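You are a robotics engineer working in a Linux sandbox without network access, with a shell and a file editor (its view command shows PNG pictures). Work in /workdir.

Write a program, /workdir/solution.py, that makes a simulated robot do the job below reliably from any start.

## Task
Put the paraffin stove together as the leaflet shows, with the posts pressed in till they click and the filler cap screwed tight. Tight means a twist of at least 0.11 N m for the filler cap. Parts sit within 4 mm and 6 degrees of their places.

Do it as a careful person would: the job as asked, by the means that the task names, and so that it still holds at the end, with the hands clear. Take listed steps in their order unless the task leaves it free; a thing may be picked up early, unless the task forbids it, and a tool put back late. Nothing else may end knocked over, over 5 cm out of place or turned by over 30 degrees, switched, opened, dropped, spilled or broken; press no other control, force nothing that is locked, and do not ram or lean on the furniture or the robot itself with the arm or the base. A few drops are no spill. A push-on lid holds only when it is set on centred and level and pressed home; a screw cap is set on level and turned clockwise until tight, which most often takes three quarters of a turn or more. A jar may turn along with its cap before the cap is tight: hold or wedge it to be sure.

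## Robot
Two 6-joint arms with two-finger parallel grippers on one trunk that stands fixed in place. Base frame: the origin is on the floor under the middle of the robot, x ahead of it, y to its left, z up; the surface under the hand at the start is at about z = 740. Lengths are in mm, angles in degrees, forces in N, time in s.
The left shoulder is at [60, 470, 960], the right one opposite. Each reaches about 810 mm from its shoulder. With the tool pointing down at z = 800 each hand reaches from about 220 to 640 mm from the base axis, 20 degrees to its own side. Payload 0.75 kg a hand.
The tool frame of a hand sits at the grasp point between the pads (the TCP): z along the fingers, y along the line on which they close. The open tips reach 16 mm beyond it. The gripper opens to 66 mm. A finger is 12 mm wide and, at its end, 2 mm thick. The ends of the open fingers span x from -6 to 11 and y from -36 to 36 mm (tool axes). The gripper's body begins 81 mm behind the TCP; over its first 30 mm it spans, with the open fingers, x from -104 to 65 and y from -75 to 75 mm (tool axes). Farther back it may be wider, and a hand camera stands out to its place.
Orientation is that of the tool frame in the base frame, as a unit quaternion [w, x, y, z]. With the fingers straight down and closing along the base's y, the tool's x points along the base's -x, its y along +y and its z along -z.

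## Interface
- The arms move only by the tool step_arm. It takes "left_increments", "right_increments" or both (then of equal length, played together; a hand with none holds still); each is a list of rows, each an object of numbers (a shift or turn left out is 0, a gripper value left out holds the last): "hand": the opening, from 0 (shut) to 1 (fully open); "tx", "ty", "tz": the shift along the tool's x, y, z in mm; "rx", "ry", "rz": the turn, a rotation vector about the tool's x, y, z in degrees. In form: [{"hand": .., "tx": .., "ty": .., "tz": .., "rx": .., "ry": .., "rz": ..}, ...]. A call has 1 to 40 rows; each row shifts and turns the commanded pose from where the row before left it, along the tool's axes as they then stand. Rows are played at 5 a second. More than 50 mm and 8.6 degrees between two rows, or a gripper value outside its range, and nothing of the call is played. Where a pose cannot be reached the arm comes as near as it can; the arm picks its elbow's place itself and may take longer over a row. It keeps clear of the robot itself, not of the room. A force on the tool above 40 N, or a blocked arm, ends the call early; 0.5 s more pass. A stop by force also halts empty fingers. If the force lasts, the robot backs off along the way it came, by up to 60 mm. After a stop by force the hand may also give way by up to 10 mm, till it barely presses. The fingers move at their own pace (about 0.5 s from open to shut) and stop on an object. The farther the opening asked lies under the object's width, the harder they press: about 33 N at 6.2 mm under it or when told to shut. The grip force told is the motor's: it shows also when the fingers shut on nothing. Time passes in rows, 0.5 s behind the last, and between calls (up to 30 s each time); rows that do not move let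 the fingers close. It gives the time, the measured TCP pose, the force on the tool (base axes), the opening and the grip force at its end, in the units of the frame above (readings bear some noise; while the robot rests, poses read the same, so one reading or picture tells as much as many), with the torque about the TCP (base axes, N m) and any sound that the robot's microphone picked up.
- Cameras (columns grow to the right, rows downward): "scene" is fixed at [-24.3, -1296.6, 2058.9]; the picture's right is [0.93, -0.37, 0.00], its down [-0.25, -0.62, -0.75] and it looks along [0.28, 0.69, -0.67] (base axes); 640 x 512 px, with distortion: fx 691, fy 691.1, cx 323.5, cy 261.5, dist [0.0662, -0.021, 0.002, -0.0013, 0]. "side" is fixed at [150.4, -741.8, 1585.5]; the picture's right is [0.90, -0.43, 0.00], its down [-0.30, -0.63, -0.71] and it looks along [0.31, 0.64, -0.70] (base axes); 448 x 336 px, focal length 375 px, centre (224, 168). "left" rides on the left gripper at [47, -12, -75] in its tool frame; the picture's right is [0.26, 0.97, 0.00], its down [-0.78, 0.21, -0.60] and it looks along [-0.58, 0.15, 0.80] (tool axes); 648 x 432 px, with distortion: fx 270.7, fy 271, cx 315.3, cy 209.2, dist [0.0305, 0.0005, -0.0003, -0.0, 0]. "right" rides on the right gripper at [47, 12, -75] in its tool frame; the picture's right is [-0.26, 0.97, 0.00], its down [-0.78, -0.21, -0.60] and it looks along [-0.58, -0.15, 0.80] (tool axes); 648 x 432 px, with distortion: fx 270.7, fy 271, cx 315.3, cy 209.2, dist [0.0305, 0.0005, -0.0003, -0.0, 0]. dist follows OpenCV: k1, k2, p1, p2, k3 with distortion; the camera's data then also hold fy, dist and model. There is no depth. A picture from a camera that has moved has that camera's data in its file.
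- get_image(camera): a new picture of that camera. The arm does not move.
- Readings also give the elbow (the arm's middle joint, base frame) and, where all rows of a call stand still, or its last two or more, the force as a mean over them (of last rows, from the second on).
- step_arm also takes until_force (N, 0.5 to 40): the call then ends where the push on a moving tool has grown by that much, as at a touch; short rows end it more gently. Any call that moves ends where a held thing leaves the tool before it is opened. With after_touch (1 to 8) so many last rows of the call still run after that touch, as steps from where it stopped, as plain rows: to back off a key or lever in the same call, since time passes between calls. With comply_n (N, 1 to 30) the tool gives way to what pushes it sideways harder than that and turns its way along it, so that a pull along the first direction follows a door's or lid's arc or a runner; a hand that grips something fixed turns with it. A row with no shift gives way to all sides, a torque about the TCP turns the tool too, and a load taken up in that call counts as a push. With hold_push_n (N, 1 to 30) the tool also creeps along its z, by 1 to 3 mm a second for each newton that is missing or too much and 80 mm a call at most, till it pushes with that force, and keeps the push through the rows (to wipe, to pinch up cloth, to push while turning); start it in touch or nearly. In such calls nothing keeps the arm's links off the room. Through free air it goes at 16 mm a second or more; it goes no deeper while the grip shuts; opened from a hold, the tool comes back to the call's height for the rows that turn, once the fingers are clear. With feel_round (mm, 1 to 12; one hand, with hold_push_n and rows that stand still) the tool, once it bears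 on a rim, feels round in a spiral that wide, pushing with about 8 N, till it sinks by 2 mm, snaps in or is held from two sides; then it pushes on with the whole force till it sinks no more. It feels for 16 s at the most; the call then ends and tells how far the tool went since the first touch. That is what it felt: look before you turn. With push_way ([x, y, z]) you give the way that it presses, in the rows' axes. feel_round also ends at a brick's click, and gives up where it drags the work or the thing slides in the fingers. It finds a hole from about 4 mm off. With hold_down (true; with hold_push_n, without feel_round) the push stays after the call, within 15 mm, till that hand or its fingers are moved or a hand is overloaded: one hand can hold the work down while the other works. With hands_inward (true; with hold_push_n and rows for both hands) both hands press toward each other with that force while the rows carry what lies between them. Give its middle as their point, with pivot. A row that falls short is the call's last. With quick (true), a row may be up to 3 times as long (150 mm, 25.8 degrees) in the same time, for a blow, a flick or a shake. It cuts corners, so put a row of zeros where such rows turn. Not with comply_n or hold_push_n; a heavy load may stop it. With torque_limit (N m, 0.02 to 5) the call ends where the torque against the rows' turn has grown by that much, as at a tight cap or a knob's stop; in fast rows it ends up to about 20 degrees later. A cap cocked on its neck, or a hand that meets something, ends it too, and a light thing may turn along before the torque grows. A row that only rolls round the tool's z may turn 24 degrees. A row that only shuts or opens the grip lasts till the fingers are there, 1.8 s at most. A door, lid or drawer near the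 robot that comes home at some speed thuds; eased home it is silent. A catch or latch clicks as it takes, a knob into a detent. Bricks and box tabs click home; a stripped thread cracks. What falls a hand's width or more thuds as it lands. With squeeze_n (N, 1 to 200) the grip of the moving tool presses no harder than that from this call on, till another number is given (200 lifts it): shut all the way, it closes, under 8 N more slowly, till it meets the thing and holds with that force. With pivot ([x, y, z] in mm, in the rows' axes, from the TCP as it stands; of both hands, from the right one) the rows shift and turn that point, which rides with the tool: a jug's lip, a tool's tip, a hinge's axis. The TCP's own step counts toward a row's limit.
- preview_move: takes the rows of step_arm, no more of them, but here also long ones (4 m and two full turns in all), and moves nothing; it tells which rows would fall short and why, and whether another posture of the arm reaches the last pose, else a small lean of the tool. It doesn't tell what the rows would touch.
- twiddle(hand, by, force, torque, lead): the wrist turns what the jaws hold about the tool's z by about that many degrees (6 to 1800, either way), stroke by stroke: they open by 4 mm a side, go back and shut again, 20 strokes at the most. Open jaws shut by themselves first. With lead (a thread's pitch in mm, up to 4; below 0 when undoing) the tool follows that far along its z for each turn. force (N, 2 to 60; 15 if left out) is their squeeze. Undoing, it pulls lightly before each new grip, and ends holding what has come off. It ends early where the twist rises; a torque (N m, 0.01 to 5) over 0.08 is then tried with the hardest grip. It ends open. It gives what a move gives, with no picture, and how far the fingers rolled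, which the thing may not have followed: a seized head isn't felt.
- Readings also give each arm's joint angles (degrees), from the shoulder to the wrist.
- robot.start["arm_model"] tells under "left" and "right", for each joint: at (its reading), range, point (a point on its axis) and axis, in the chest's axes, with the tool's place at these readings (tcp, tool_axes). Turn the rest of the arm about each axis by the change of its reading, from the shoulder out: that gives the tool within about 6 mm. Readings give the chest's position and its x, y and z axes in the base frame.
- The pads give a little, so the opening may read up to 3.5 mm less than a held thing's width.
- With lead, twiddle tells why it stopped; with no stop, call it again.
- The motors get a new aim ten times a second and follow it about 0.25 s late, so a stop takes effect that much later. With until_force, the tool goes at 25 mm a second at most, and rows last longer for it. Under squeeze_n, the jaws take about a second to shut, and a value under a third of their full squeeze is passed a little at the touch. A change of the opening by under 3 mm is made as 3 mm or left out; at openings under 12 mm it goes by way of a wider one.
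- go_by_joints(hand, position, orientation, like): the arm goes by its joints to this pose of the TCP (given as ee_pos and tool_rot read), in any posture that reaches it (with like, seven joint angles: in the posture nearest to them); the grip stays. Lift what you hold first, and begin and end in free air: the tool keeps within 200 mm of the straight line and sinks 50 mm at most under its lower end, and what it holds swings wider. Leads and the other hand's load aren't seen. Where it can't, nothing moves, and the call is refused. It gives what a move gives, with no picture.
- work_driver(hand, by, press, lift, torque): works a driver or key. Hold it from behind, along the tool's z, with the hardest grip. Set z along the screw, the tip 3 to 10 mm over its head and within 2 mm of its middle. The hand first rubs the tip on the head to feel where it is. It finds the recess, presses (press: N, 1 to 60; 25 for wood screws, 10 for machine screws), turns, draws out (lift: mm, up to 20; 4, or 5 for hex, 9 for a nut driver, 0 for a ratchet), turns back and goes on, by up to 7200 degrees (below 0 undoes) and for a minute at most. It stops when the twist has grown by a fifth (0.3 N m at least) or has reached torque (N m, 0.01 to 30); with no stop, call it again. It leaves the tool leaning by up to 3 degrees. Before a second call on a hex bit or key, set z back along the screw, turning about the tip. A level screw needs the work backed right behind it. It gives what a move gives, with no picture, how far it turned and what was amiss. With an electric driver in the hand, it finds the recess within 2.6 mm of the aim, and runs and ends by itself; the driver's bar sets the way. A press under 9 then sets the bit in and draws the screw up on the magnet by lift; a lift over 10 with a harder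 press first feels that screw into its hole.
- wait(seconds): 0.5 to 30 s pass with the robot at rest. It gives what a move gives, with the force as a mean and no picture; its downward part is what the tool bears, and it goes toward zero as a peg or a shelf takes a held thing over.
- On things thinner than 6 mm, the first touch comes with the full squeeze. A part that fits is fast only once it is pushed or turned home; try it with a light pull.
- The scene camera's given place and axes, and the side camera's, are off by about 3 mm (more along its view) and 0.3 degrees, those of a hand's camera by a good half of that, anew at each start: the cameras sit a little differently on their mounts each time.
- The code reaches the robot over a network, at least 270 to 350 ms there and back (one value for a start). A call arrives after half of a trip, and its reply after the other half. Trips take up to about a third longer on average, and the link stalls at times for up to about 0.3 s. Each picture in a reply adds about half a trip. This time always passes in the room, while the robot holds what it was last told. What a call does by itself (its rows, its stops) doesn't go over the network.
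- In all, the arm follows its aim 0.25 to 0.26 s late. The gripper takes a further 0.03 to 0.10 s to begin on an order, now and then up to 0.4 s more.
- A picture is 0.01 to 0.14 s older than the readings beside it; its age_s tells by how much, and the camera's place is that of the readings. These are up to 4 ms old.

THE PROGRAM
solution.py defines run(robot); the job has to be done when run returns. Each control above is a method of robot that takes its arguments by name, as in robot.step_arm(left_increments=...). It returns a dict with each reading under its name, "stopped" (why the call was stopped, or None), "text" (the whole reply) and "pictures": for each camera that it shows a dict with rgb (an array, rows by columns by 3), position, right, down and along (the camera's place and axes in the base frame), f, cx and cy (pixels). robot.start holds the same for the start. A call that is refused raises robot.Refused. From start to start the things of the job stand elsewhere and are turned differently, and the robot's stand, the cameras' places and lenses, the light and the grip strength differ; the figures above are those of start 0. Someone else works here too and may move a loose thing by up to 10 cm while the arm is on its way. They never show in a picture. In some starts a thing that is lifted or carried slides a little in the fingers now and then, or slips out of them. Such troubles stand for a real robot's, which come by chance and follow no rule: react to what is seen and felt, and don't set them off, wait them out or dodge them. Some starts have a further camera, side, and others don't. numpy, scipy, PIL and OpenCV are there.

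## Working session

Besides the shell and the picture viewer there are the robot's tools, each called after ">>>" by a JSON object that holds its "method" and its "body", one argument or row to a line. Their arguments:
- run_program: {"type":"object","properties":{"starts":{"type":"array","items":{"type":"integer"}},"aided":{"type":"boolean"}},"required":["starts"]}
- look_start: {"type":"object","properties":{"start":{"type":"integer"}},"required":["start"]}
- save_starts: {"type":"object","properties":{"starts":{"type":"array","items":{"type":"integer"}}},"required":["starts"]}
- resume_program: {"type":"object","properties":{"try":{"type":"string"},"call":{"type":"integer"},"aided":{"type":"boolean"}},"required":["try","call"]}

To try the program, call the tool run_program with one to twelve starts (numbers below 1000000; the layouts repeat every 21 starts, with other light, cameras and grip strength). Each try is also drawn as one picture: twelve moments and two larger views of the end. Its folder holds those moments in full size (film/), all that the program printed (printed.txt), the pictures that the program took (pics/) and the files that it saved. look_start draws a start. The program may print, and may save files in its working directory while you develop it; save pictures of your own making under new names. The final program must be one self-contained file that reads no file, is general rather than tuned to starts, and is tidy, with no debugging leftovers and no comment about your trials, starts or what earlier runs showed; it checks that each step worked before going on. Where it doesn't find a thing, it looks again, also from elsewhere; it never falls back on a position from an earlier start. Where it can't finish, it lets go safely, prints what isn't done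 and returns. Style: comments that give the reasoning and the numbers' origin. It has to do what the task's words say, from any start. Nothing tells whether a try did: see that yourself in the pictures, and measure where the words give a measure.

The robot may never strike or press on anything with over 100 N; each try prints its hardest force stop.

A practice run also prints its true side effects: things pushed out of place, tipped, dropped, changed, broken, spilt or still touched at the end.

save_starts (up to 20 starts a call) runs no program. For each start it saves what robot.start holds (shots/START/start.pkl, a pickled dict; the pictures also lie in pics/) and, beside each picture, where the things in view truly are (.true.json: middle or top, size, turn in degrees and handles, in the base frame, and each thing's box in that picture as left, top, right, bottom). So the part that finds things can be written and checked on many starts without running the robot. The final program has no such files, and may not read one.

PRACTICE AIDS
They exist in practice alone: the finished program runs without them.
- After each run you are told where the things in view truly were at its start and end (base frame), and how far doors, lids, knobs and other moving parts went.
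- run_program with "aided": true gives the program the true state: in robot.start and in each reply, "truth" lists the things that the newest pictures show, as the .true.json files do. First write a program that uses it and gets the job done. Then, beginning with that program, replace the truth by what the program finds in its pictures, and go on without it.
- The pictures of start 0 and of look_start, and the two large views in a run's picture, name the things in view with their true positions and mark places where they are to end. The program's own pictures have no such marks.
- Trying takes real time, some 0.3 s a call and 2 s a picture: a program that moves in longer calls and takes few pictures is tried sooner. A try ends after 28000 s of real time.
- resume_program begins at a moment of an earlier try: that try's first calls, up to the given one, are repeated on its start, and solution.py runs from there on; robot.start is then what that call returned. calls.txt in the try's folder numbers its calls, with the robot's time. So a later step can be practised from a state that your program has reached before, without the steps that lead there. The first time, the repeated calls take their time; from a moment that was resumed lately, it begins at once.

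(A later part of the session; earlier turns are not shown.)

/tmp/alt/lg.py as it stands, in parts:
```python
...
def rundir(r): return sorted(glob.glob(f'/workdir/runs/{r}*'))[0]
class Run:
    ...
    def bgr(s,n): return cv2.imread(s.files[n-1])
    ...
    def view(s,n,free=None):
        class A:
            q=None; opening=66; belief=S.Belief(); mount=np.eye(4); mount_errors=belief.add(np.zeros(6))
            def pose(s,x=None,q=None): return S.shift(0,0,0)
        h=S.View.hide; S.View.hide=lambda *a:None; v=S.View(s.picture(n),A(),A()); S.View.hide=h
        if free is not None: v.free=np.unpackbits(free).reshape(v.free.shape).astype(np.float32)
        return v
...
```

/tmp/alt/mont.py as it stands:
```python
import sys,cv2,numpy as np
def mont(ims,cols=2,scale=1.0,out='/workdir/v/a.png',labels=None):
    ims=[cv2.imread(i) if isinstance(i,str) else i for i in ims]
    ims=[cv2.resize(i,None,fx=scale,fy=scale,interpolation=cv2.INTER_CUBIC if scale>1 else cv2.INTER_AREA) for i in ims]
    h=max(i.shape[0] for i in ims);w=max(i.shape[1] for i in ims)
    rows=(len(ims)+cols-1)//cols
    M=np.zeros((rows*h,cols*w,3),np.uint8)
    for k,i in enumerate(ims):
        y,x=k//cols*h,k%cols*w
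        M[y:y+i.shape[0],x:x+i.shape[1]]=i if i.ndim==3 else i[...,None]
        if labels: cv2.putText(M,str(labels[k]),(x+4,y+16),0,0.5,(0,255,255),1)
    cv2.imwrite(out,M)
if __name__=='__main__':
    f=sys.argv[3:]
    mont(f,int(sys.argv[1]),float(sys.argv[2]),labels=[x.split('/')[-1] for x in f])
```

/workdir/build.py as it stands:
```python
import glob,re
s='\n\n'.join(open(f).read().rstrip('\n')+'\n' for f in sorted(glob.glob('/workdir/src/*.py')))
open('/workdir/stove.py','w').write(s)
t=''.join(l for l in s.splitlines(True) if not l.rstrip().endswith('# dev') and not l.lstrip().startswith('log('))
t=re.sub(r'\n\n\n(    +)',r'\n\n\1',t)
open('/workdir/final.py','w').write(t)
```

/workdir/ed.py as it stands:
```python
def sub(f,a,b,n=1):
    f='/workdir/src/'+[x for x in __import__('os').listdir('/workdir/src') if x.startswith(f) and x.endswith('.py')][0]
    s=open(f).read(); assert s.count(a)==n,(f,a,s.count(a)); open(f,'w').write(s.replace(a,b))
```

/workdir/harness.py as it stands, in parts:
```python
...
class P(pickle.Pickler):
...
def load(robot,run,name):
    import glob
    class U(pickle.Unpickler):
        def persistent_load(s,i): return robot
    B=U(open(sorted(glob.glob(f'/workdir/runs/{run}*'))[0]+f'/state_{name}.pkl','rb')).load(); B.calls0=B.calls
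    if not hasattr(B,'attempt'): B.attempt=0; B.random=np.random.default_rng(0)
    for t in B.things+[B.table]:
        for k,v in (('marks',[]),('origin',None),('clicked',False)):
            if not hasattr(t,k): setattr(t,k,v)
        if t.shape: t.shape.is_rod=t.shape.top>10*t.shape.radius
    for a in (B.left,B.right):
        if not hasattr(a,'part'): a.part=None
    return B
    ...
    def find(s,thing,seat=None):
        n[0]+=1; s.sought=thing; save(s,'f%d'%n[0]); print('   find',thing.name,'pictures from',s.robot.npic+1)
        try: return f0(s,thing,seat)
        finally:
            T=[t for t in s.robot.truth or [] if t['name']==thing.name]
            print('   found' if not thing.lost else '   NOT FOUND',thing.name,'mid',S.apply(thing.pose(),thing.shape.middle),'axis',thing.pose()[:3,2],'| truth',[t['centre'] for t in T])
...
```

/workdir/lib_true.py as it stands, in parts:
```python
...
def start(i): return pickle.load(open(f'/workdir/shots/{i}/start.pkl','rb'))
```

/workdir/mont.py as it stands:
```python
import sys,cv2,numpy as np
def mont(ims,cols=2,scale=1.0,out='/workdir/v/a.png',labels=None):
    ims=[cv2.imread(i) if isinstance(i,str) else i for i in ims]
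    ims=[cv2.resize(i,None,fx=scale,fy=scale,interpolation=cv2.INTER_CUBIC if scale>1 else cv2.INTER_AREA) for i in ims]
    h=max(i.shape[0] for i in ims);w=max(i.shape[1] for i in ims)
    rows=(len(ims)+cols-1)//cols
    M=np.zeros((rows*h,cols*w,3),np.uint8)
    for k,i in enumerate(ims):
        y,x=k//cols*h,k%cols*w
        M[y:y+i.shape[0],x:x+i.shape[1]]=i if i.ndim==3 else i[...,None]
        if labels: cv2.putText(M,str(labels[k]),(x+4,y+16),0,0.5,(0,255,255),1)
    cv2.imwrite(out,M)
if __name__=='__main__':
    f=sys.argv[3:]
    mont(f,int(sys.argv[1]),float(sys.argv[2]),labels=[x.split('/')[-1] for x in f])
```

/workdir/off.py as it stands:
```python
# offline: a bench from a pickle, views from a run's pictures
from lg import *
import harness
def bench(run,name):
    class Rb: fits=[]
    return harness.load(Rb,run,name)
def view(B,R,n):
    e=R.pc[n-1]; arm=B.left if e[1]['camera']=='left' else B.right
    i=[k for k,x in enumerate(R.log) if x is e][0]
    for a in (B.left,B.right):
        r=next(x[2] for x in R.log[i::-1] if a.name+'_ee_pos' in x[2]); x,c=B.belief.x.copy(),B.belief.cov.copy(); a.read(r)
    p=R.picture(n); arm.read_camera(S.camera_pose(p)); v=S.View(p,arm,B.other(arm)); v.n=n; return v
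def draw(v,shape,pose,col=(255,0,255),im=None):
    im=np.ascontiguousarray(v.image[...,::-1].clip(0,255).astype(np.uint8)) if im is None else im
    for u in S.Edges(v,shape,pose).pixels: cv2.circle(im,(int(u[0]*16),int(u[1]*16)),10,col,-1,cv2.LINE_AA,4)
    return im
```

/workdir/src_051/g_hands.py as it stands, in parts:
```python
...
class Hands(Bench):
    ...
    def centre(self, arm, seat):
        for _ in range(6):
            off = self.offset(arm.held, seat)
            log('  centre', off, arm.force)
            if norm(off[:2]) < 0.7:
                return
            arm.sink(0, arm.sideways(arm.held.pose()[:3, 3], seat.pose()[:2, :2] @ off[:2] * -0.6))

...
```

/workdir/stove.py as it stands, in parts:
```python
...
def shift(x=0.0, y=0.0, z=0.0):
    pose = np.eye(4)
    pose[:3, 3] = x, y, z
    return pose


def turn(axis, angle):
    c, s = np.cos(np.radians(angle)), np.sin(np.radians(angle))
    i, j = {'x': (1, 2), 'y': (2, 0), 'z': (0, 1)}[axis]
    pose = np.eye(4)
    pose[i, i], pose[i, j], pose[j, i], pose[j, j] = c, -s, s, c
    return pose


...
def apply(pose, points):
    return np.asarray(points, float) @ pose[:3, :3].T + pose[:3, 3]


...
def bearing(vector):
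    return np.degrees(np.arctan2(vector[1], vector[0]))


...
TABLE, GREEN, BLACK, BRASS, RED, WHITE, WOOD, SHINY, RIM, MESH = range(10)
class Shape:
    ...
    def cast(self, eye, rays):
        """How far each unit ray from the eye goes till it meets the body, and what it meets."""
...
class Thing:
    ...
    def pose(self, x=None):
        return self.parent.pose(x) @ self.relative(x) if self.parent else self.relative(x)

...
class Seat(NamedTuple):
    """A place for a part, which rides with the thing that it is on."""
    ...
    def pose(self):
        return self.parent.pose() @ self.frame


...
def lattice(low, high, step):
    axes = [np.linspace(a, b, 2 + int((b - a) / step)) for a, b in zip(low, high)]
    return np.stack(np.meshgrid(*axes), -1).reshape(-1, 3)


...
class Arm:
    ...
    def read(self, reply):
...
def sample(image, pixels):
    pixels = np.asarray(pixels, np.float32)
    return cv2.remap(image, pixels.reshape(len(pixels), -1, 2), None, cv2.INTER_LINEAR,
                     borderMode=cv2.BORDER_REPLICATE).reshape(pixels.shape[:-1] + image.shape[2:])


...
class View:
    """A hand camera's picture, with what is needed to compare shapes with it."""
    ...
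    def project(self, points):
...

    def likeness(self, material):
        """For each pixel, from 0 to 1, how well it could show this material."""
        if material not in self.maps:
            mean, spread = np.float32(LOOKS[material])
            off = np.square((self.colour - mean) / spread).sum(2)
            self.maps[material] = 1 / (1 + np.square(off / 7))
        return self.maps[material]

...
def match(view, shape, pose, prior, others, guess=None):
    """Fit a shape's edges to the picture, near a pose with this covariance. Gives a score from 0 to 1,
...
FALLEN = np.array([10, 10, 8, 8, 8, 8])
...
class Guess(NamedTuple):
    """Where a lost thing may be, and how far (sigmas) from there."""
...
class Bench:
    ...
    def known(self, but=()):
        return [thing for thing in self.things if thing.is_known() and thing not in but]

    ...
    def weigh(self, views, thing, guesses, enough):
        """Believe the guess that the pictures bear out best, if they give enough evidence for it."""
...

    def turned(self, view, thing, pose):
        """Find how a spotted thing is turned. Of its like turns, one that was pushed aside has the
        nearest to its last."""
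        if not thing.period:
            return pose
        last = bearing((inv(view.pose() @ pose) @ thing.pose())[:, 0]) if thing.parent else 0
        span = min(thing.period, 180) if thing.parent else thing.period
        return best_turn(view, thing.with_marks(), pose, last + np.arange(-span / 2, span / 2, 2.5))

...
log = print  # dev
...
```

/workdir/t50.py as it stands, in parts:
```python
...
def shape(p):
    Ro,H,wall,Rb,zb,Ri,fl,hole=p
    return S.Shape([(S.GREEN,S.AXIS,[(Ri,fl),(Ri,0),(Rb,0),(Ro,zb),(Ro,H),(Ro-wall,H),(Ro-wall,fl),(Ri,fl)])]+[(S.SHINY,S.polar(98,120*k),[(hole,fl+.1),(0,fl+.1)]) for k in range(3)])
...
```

```bash
cd /workdir; cp -r src src_056; python3 - <<'E'
from ed import sub
sub('e','''        # The tan table is the yardstick for exposure and colour cast.
        tan = (np.abs(red - green - 0.15) < 0.15) & (np.abs(green - blue - 0.27) < 0.17) & (light > 4.4) & (self.free > 0)
        table = np.median(self.colour[tan], axis=0) if tan.sum() > 500 else (5.1, 0.15, 0.27)
        self.colour -= np.float32(table)
        self.maps = {}
''','''        # The tan table is the yardstick for exposure and colour cast. The leaflet is nearly as tan and may
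        # fill a picture, so the table's hue is the one that most of this camera's pictures have shown.
        arm.hues.append(self.typical((0.15, 0.27), (0.15, 0.17))[1:])
        self.colour -= np.float32(self.typical(np.median(arm.hues, axis=0), (0.07, 0.09)))
        self.maps = {}

    def typical(self, hue, span):
        """The median colour of the well lit pixels of about this hue."""
        near = (np.abs(self.colour[..., 1:] - hue) < span).all(2) & (self.colour[..., 0] > 4.4) & (self.free > 0)
        return np.median(self.colour[near], axis=0) if near.sum() > 500 else np.r_[5.0, hue]
''')
sub('d','self.reading_bias, self.pictures = np.zeros(6), 0','self.reading_bias, self.pictures, self.hues = np.zeros(6), 0, []')
E
python3 build.py
sed -i "s/        if not hasattr(a,'part'): a.part=None/        if not hasattr(a,'part'): a.part=None\n        if not hasattr(a,'hues'): a.hues=[]/" harness.py
python3 - <<'E'
s=open('lg.py').read()
s=s.replace("q=None; opening=66;","hues=s.__dict__.setdefault('hues',{}).setdefault(s.pc[n-1][1]['camera'],[]); q=None; opening=66;")
open('lg.py','w').write(s)
E
cat > t81.py <<'E'
from lg import *
import sys,collections
D=collections.defaultdict(list)
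for r in sys.argv[1:]:
    R=Run(r); seen={}
    for f in R.fits:
        if f['guess'] is None and f['count']>30 and f['score']>0.12: seen.setdefault((f['n'],f['name']),f)
    last=None
    for (n,name),f in seen.items():
        if n!=last:
            # the finger mask has to be in place before the yardstick is taken
            h=S.View.typical
            def typ(s,hue,span,h=h,f=f): s.free=np.unpackbits(f['free']).reshape(s.free.shape).astype(np.float32); return h(s,hue,span)
            S.View.typical=typ; v=R.view(n,f['free']); S.View.typical=h; last=n
        if name=='tank' and n%3: continue
        sc=S.match(v,f['shape'],f['pose'],f['prior'],f['others'])[0]
        D[name].append((f['score'],sc))
for k,v in D.items():
    v=np.array(v); d=v[:,1]-v[:,0]; print(k,len(v),'mean',v.mean(0),'min',v.min(0),'change',np.sort(d)[:3],np.sort(d)[-3:])
E
python3 t81.py 056_start7 053_start40 053_start44 053_start47
```

```text
pot support 33 mean [0.3 0.3] min [0.13 0.04] change [-0.11 -0.04 -0.04] [0.03 0.04 0.05]
heat jacket 119 mean [0.35 0.37] min [0.13 0.16] change [-0.01 -0.01 -0.01] [0.36 0.39 0.43]
wide sleeve 61 mean [0.32 0.32] min [0.16 0.14] change [-0.03 -0.02 -0.02] [0.05 0.08 0.24]
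flame spreader 25 mean [0.32 0.32] min [0.13 0.13] change [-0.01 -0.   -0.  ] [0.01 0.01 0.02]
narrow sleeve 45 mean [0.34 0.33] min [0.17 0.14] change [-0.11 -0.1  -0.06] [0.01 0.01 0.01]
drip plate 65 mean [0.4  0.44] min [0.16 0.24] change [-0. -0. -0.] [0.28 0.3  0.32]
wick rack 40 mean [0.47 0.47] min [0.37 0.37] change [-0. -0. -0.] [0. 0. 0.]
post rack 21 mean [0.52 0.52] min [0.38 0.39] change [-0. -0. -0.] [0.   0.01 0.01]
tank 89 mean [0.38 0.38] min [0.19 0.19] change [-0.01 -0.   -0.  ] [0.01 0.02 0.08]
post 60 mean [0.43 0.43] min [0.12 0.12] change [-0.01 -0.01 -0.01] [0.   0.01 0.02]
filler cap 16 mean [0.62 0.62] min [0.43 0.43] change [-0. -0. -0.] [0.   0.   0.01]
wick 73 mean [0.47 0.47] min [0.26 0.09] change [-0.18 -0.01 -0.01] [0. 0. 0.]
```

```bash
cd /workdir; for d in runs/056_start*; do echo "## $d"; grep "^>> \|^Trying\|^   found\|^   NOT\|^TROUBLE\|^   find\|saved f" $d/dev.txt | python3 -c "
import sys,re
txt=sys.stdin.read(); txt=txt[txt.find('>> DROP post'):]
txt=re.sub(r'Trying again, as (the )?','T:',txt); txt=re.sub(r'stopped in row.*the held thing left.*','slip',txt)
txt=re.sub(r'(\d\d+)\.\d*',r'\1',txt); txt=re.sub(r' +',' ',txt)
txt=re.sub(r'== saved (f\d+) at call (\d+).*\n find (.*) pictures from (\d+)\n',r'\1 p\4',txt)
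txt=txt.replace('found post mid ','').replace('post ','').replace('T:slip\n','').replace('T:slipped out.\n','').replace('is not where it should be','gone').replace('there is no way to handle the post','noway').replace('fingers missed the post','missed').replace('>> ','').replace(', ',' ').replace('| truth','|')
txt=re.sub(r'axis \[.*?(-?\d\.\d*) *\]',r'z\1',txt)
for k in txt.split('DROP')[1:]: print('  ',k.replace('\n',' ;')[:230])
"; done
```

```text
## runs/056_start0
    row 6 at [630 415 894] ;f5 p74 [623 435 809 ] z1. | [[622 465 814]] ;OK 1 ;
    row 4 at [623 400 865 ] ;f6 p81 [234 355 735] z-0.16 | [[621 464 814]] ;T:noway. ;f7 p93 [232 162 743] z-0. | [[621 464 814]] ;T:noway. ;f8 p96 [230 164 742 ] z0.02 | [[621 464 814]] ;FAILED noway ;
    row 6 at [627 463 881] ;f9 p99 [713 464 735] z0.01 | [[705 453 765]] ;T:noway. ;f10 p102 [698 454 765] z-0.2 | [[705 453 765]] ;T:noway. ;f11 p105 [709 465 739] z-0.03 | [[705 453 765]] ;FAILED noway ;
## runs/056_start1
    row 6 at [699 406 896] ;f4 p72 [700 428 815] z1. | [[697 435 814]] ;OK 1 ;
    row 6 at [671 386 896] ;f5 p79 [679 397 803] z1. | [[584 28 864]] ;T:did not go in. ;T:did not go in. ;FAILED the did not go in ;
    row 7 at [705 364 920] ;f6 p90 [633 214 748] z-0. | [[584 28 864]] ;T:noway. ;f7 p99 [632 215 751] z-0.12 | [[584 28 864]] ;T:noway. ;f8 p105 [633 212 748] z0. | [[584 28 864]] ;FAILED noway ;
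## runs/056_start2
    row 5 at [609 347 835] ;f5 p74 [644 336 743] z-0.03 | [[605 455 814]] ;T:noway. ;f6 p77 [585 370 805] z1. | [[605 455 814]] ;T:gone. ;f7 p84 [655 446 739] z0.02 | [[605 455 814]] ;FAILED noway ;
    row 3 at [597 422 840] ;f8 p88 [601 454 847] z1. | [[604 455 814]] ;T:missed. ;T:missed. ;FAILED the missed ;
    row 8 at [587 453 904] ;f9 p95 [586 455 840] z1. | [[591 456 848]] ;T:did not go in. ;T:did not go in. ;FAILED the did not go in ;T:left hand has no free way. ;T:left hand has no free way. ;TROUBLE the left hand has no free way ;
## runs/056_start3
    row 5 at [602 384 893 ] ;f4 p79 [601 386 812] z1. | [[630 449 814]] ;OK 1 ;
    row 7 at [609 358 894] ;f5 p86 [606 445 744] z0.01 | [[630 449 814]] ;T:noway. ;f6 p92 [606 445 743] z-0.01 | [[630 449 814]] ;T:noway. ;f7 p95 [605 445 745] z0.01 | [[630 449 814]] ;FAILED noway ;
    row 8 at [635 441 941] ;f8 p102 [634 440 812] z1. | [[631 449 814]] ;OK 1 ;
## runs/056_start4
    row 5 at [580 434 884] ;f4 p70 [620 444 766] z-0.03 | [[645 441 770]] ;T:noway. ;f5 p73 [514 669 746] z0.01 | [[645 441 770]] ;T:noway. ;f6 p76 [483 670 746] z-0.02 | [[645 441 770]] ;FAILED the missed ;
    row 4 at [579 401 857] ;f7 p81 [636 450 752 ] z-0.07 | [[644 442 769]] ;T:noway. ;f8 p84 [223 525 787] z0.98 | [[644 442 769]] ;T:gone. ;f9 p94 [221 505 807] z1. | [[644 442 769]] ;FAILED the gone ;
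    row 9 at [585 355 954] ;f10 p99 [642 225 745] z0.01 | [[645 442 769]] ;T:noway. ;f11 p102 [577 369 814 ] z1. | [[645 442 769]] ;OK 2 ;
## runs/056_start5
    row 6 at [581 412 894 ] ;f4 p74 [635 402 760] z0.35 | [[608 473 814]] ;T:noway. ;f5 p77 [750 -26 742] z-0.01 | [[608 473 814]] ;T:noway. ;f6 p86 [749 -27 742 ] z-0.02 | [[608 473 814]] ;FAILED noway ;
    row 9 at [573 335 893] ;f7 p98 [547 278 860] z1. | [[608 473 814]] ;T:gone. ;f8 p102 [542 283 822] z1. | [[608 473 814]] ;T:gone. ;f9 p106 [635 267 756] z0.03 | [[608 473 814]] ;FAILED noway ;
    row 9 at [611 466 953] ;f10 p110 [609 471 811] z1. | [[608 472 814]] ;OK 1 ;
## runs/056_start6
    row 4 at [585 446 859] ;f4 p70 [226 559 792 ] z0.99 | [[644 466 769]] ;T:gone. ;f5 p80 [225 561 803] z0.98 | [[644 466 769]] ;T:gone. ;f6 p84 [225 555 804] z0.99 | [[644 466 769]] ;FAILED the gone ;
    row 4 at [593 414 854 ] ;f7 p89 [600 385 846] z1. | [[644 466 769]] ;T:missed. ;T:gone. ;f8 p94 [224 563 797] z0.99 | [[648 466 769]] ;FAILED the gone ;
    row 7 at [601 381 913] ;f9 p108 [622 464 727 ] z-0.1 | [[648 467 768]] ;T:noway. ;f10 p111 [679 667 745] z0.01 | [[648 467 768]] ;T:noway. ;f11 p114 [743 667 745] z0. | [[648 467 768]] ;FAILED the missed ;
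## runs/056_start7
    row 4 at [619 386 869] ;f6 p72 [670 275 742] z-0.01 | [[629 455 814]] ;T:noway. ;f7 p75 [597 424 805] z1. | [[629 455 814]] ;T:gone. ;f8 p85 [667 374 764] z0.34 | [[629 455 814]] ;FAILED the did not go in ;T:left hand has no free
## runs/056_start8
    row 9 at [609 357 894 ] ;f4 p71 [641 272 751] z-0.07 | [[669 379 745]] ;T:noway. ;f5 p74 [677 380 742] z0. | [[669 379 745]] ;T:noway. ;f6 p77 [676 386 743] z0.01 | [[669 379 745]] ;FAILED noway ;
    row 8 at [569 376 923] ;f7 p81 [518 339 743] z0.01 | [[669 379 745]] ;T:stopped in row 4 (left hand): the force on the tool passed its limit at 46 N (the readings are from after the stop); the commanded pose is now the measured o
    row 6 at [578 389 888] ;f9 p90 [574 393 807] z1. | [[669 379 745]] ;OK 1 ;
## runs/056_start9
    row 5 at [613 457 878] ;f4 p73 [611 454 813] z1. | [[616 457 814]] ;OK 1 ;
    row 5 at [614 423 877] ;f5 p80 [620 390 881] z1. | [[573 28 864]] ;T:gone. ;f6 p84 [618 392 843] z1. | [[573 28 864]] ;T:missed. ;FAILED the missed ;T:left hand has no free way. ;T:left hand has no free way. ;T:left hand has no f
    row 6 at [618 392 787] ;T:not dropped?. ;
```

```bash
cd /workdir; sed -i "s/        D\[name\].append((f\['score'\],sc))/        D[name].append((f['score'],sc))\n        if sc<f['score']-0.09: print(r,n,name,round(f['score'],2),round(sc,2),f['count'],np.median(v.arm.hues,0),v.arm.hues[-1],(np.log(v.image[0,0]+10).mean()-v.colour[0,0,0]))/" t81.py; python3 t81.py 056_start7 053_start40 053_start44 053_start47 | grep start; python3 - <<'E'
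from lg import *
import pickle
st=pickle.load(open('shots/0/start.pkl','rb'))
for j in st['arm_model']['left']['joints'] if 'joints' in st['arm_model']['left'] else st['arm_model']['left'].items(): print(j)
ims=[];lab=[]
for r,n in ((0,82),(1,80),(2,75),(3,87),(4,71),(5,75),(6,71),(7,73),(8,72)):
    R=Run(f'056_start{r}'); ims.append(R.bgr(n)[0:300,100:548]); lab.append(f'{r}:{n}')
mont(ims,3,labels=lab)
E
```

```text
056_start7 27 narrow sleeve 0.26 0.16 260 [0.15 0.3 ] [0.16 0.29] 4.873613
053_start47 41 wick 0.26 0.09 124 [0.17 0.28] [0.15 0.28] 4.846914
053_start47 71 narrow sleeve 0.3 0.18 251 [0.06 0.23] [0.06 0.22] 4.8753095
053_start47 123 pot support 0.16 0.04 158 [0.06 0.22] [0.01 0.11] 4.9438767
('at', [20.69, 3.54, 0.0, 87.84, -0.05, 89.23, 20.55])
('range', [[-175.0, 175.0], [-104.0, 70.0], [0.0, 0.0], [2.0, 178.0], [-175.0, 175.0], [-105.0, 126.0], [-175.0, 175.0]])
('point', [[60.0, 470.0, -48.0], [60.0, 470.0, 0.0], [60.0, 470.0, 0.0], [132.9, 442.5, 295.8], [320.0, 371.8, 290.9], [413.5, 336.5, 288.5], [412.5, 337.0, 183.8]])
('axis', [[0.0, 0.0, -1.0], [0.3534, 0.9355, 0.0], [0.0, 0.0, 0.0], [0.3534, 0.9355, 0.0], [-0.9352, 0.3533, 0.0241], [0.3534, 0.9355, 0.0009], [0.0097, -0.0046, 0.9999]])
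('slides', [False, False, False, False, False, False, False])
('tcp', [411.6, 337.4, 88.8])
('tool_axes', [[-1.0, 0.0016, 0.0089], [0.0017, 1.0, 0.0046], [-0.0089, 0.0046, -1.0]])
```

View /workdir/v/a.png

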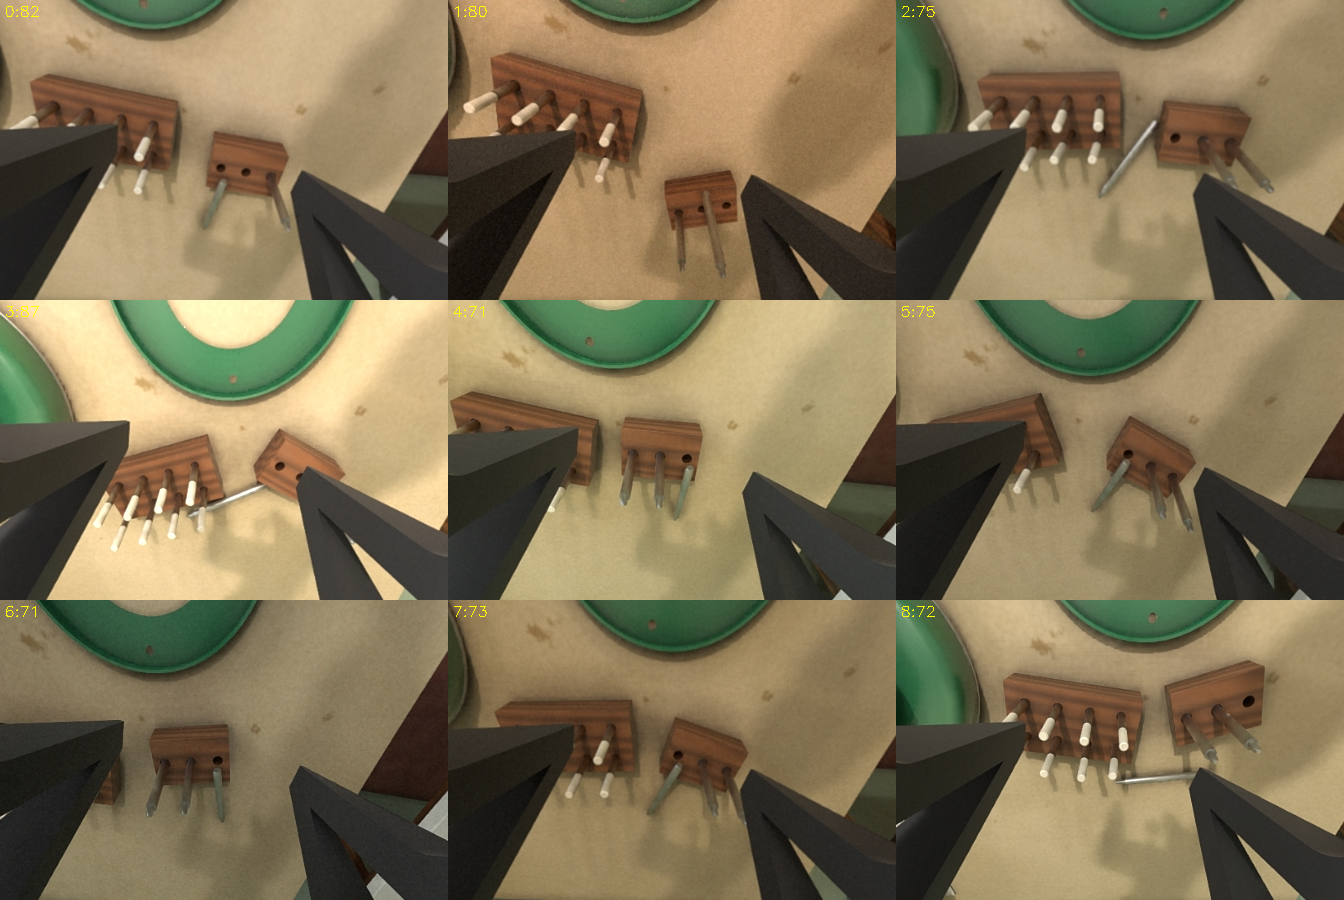

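```bash
cd /workdir; cat > t82.py <<'E'
from off import *
import re,sys,time
def strange(B,view,thing):
    size=view.free.shape[::-1]
    pixels=np.float32(np.mgrid[:size[1]:2,:size[0]:2][::-1].T.transpose(1,0,2))
    K=np.array([[view.focal[0],0,view.centre[0]],[0,view.focal[1],view.centre[1]],[0,0,1]])
    flat=cv2.undistortPoints(pixels.reshape(-1,1,2),K,view.distortion)[:,0]
    rays=np.c_[flat,np.ones(len(flat))]; rays/=S.norm(rays,axis=1)[:,None]
    depth,material=np.full(len(rays),np.inf),np.zeros(len(rays),np.uint8)
    for other in B.known([thing]):
        eye=S.inv(other.pose())@view.pose()
        d,m=other.shape.cast(eye[:3,3],rays@eye[:3,:3].T); n=d<depth; depth[n],material[n]=d[n],m[n]
    material=cv2.resize(material.reshape(pixels.shape[:2]),size,interpolation=cv2.INTER_NEAREST)
    ex=np.zeros(size[::-1],np.float32)
    for m in np.unique(material):
        near=cv2.dilate(np.uint8(material==m),np.ones((5,5)))
        ex=np.maximum(ex,near*(view.likeness(m) if m in (S.TABLE,S.WOOD,S.GREEN) else 1))
    return (1-ex)*view.free
def cases(run):
    t=open(rundir(run)+'/dev.txt').read()
    return [(f,int(n)) for f,n in re.findall(r'== saved (f\d+) at.*\n   find post pictures from (\d+)',t)]
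if __name__=='__main__':
    ims=[];lab=[]
    for r,n in ((0,82),(1,80),(2,75),(3,87),(4,71),(5,75),(6,71),(7,73),(8,72)):
        run=f'056_start{r}'; R=Run(run); f=[f for f,m in cases(run) if m==n-1][0]; B=bench(run,f)
        v=view(B,R,n); t=time.time(); m=strange(B,v,B.sought); ims.append(np.uint8(255*m)[0:300,100:548]); lab.append(f'{r}:{n} {time.time()-t:.1f}')
    mont(ims,3,labels=lab)
E
python3 t82.py
```

```text
(no output)
```

View /workdir/v/a.png

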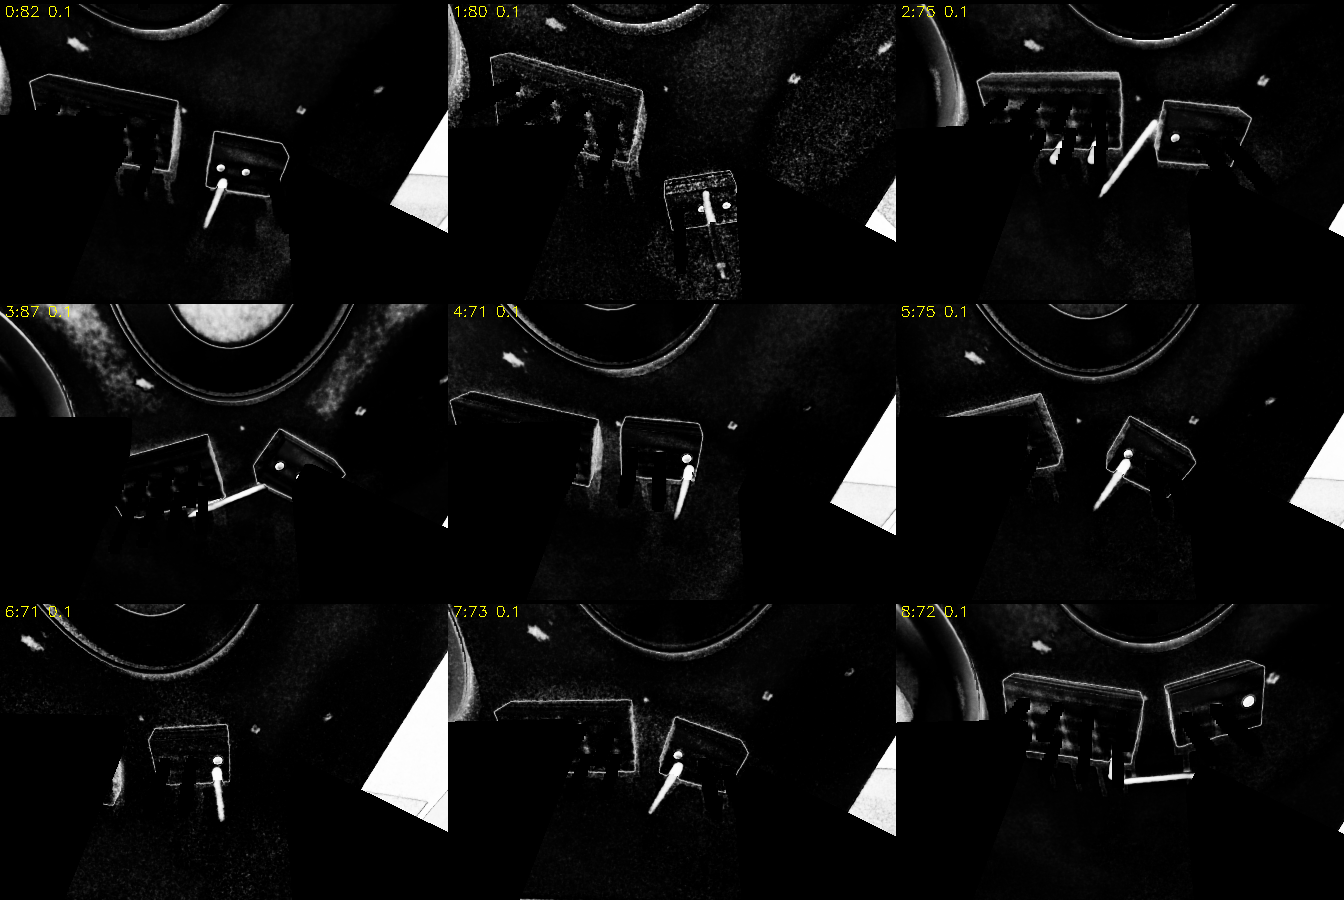

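```bash
cd /workdir; python3 - <<'E'
from ed import sub
sub('e','''    def likeness(self, material):''','''    def render(self, bodies):
        """The material that each pixel should show, of these shapes at poses in the camera's frame."""
        height, width = self.free.shape
        lens = np.array([(self.focal[0], 0, self.centre[0]), (0, self.focal[1], self.centre[1]), (0, 0, 1)])
        pixels = np.float32(np.dstack(np.meshgrid(range(0, width, 2), range(0, height, 2)))) + 0.5
        rays = cv2.convertPointsToHomogeneous(cv2.undistortPoints(pixels.reshape(-1, 1, 2), lens, self.distortion))[:, 0]
        rays /= norm(rays, axis=1)[:, None]
        depths, materials = zip(*(shape.cast(inv(pose)[:3, 3], rays @ pose[:3, :3]) for shape, pose in bodies))
        nearest = np.take_along_axis(np.uint8(materials), np.argmin(depths, axis=0)[None], 0)
        return cv2.resize(nearest.reshape(pixels.shape[:2]), (width, height), interpolation=cv2.INTER_NEAREST)

    def streaks(self, bodies):
        """For each pixel, whether it shows a narrow thing besides these bodies (above 0) or not (below 0)."""
        material, plain = self.render(bodies), (TABLE, WOOD, GREEN)
        explained = np.max([self.likeness(kind) * cv2.dilate(np.uint8(material == kind), np.ones((5, 5))) for kind in plain], axis=0)
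        telling = self.free * cv2.erode(np.uint8(np.isin(material, plain)), np.ones((5, 5)))
        # From an overview a rod is 5 to 12 pixels wide; outlines are thinner, and the floor is wider.
        strange = cv2.morphologyEx((1 - explained) * self.free, cv2.MORPH_OPEN, np.ones((3, 3)))
        strange = cv2.morphologyEx(strange, cv2.MORPH_TOPHAT, np.ones((19, 19)))
        return cv2.GaussianBlur((strange - 0.25) * telling, (0, 0), 2)

    def likeness(self, material):''')
sub('f','''    def turned(self, view, thing, pose):''','''    def spot_rod(self, views, thing):
        """A rod may lean anywhere, and its steel takes on any colour. So this breeds the line in space that
        best covers, in all views, what the known things leave unexplained. Gives a guess for either end."""
        eyes = [inv(self.table.pose()) @ view.pose() for view in views]
        maps = [view.streaks([(other.shape, inv(view.pose()) @ other.pose()) for other in self.known([thing])]) for view in views]
        stations = np.linspace(-0.47, 0.47, 14)[:, None] * thing.shape.top

        def cover(points):
            return sum(sample(streaks, view.project(apply(inv(eye), points))) for view, eye, streaks in zip(views, eyes, maps))

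        # The table spans x from 190 to 800 and y from -670 to 670.
        middles = np.vstack([lattice((210, y, 5), (780, y + 130, 110), 9) for y in range(-650, 650, 130)])
        middles = middles[np.argsort(-cover(middles.reshape(-1, 13, 3)).ravel())[:1500]].repeat(20, 0)
        axes = self.random.standard_normal(middles.shape)
        for spread in (12, 10, 8, 6, 5, 4, 3, 2, 1.5, 1):
            axes /= norm(axes, axis=1)[:, None]
            # Its lower end rests on the table, or at most on a rack.
            lowest = middles[:, 2] - np.abs(axes[:, 2]) * thing.shape.top / 2
            middles[:, 2] += np.clip(lowest, 3, 46) - lowest
            merit = cover(middles[:, None] + axes[:, None] * stations).mean(1)
            best = np.argsort(-merit)[:400]
            middle, axis, merit = middles[best[0]], axes[best[0]], merit[best[0]]
            steps = spread * self.random.standard_normal((2, 25 * len(best), 3)) * self.random.random((25 * len(best), 1))
            middles, axes = middles[best].repeat(25, 0) + steps[0], axes[best].repeat(25, 0) + steps[1] / 50
        log('  rod', middle, axis, round(float(merit), 2))
        return [Guess(Seat(self.table, shift(*middle) @ turn('z', bearing(end))), FALLEN,
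                      turn('y', np.degrees(np.arccos(end[2]))) @ shift(z=-thing.shape.top / 2))
                for end in (axis, -axis) if merit > 0.2 and end[2] > -0.8]

    def turned(self, view, thing, pose):''')
sub('f','''        middles = middles[np.argsort(-cover(middles.reshape(-1, 13, 3)).ravel())[:1500]].repeat(20, 0)
''','''        middles = middles[np.argsort(-cover(middles.reshape(10, -1, 3)).ravel())[:1500]].repeat(20, 0)
''')
E
python3 build.py; cat > t83.py <<'E'
from t82 import *
LOG=[]; S.log=lambda *a:LOG.append(a)
def one(run,f,n):
    R=Run(run); B=bench(run,f); V=[view(B,R,k) for k in (n,n+1,n+2)]; th=B.sought; LOG.clear()
    t=time.time(); G=B.spot_rod(V,th); t=time.time()-t
    ok=B.weigh(V,th,G,4*S.PROOF)
    rod=[a for a in LOG if a[0]=='  rod'][0]
    print(run,n,'%.1fs'%t,*rod[1:],'| ev',[a[4] for a in LOG if a[0]=='  guess'],ok,S.apply(th.pose(),th.shape.middle),th.pose()[:3,2])
    out=[]
    for v in V[1:2]:
        P=S.inv(v.pose())@th.pose(); im=draw(v,th.shape,P) if ok else v.image[...,::-1].astype(np.uint8).copy()
        cv2.circle(im,tuple(np.int32(v.project(P[:3,3]))),3,(0,255,0),-1)
        c=np.int32(v.project(S.apply(S.inv(v.pose())@B.table.pose(),rod[1])))
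        out.append(cv2.resize(cv2.getRectSubPix(im,(150,150),tuple(map(float,c))),None,fx=1.75,fy=1.75,interpolation=cv2.INTER_CUBIC))
    return out
if __name__=='__main__':
    ims=[];lab=[]
    for r,n in ((0,81),(1,79),(2,74),(3,86),(4,70),(5,74),(6,70),(7,72),(8,71),(9,80)):
        run=f'056_start{r}'; f=[f for f,m in cases(run) if m==n][0]
        ims+=one(run,f,n); lab.append(f'{r}:{n}')
    mont(ims,5,labels=lab)
E
python3 t83.py
```

```text
056_start0 81 0.8s [682.46 398.19  33.43] [-0.88  0.1   0.46] 1.37 | ev [np.float64(40.5), np.float64(42.4)] True [695.69 396.49 764.8 ] [ 0.91 -0.12 -0.39]
056_start1 79 0.7s [691.88 397.5   57.08] [-0.6  -0.03  0.8 ] 1.04 | ev [np.float64(4.6), np.float64(3.1)] False [643.59 327.04 952.55] [ 0.01 -0.01  1.  ]
056_start2 74 0.7s [637.34 337.09   6.21] [-0.83  0.56  0.05] 1.49 | ev [np.float64(23.3), np.float64(22.8)] True [639.92 337.82 745.56] [-0.83  0.56  0.05]
056_start3 86 0.7s [669.6  316.97  11.86] [ 0.46 -0.88 -0.13] 1.22 | ev [np.float64(20.9), np.float64(20.8)] True [668.78 316.02 750.59] [ 0.46 -0.88 -0.11]
056_start4 70 0.7s [636.33 437.37  34.39] [ 0.88  0.03 -0.47] 1.26 | ev [np.float64(46.1), np.float64(47.7)] True [639.96 437.92 774.68] [-0.9  -0.02  0.44]
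056_start5 74 0.7s [630.62 396.53  36.77] [ 0.84 -0.21 -0.51] 1.53 | ev [np.float64(58.2), np.float64(54.7)] True [639.46 393.11 771.04] [ 0.86 -0.26 -0.43]
056_start6 70 0.7s [639.32 458.62  34.54] [-0.85 -0.23  0.47] 1.58 | ev [np.float64(48.5), np.float64(49.5)] True [648.02 461.39 769.97] [ 0.88  0.23 -0.42]
056_start7 72 0.7s [667.91 375.49  36.67] [-0.84  0.2   0.51] 1.6 | ev [np.float64(46.9), np.float64(48.7)] True [679.73 372.51 767.46] [ 0.87 -0.25 -0.43]
056_start8 71 0.7s [645.75 349.6   56.19] [ 0.47  0.38 -0.8 ] 1.13 | ev [np.float64(3.5), np.float64(4.3)] False [626.77 292.61 967.71] [-0.02  0.    1.  ]
056_start9 80 0.7s [675.03 427.56  33.64] [ 0.88  0.12 -0.46] 1.58 | ev [np.float64(43.7), np.float64(40.3)] True [686.92 429.6  769.19] [ 0.91  0.13 -0.39]
```

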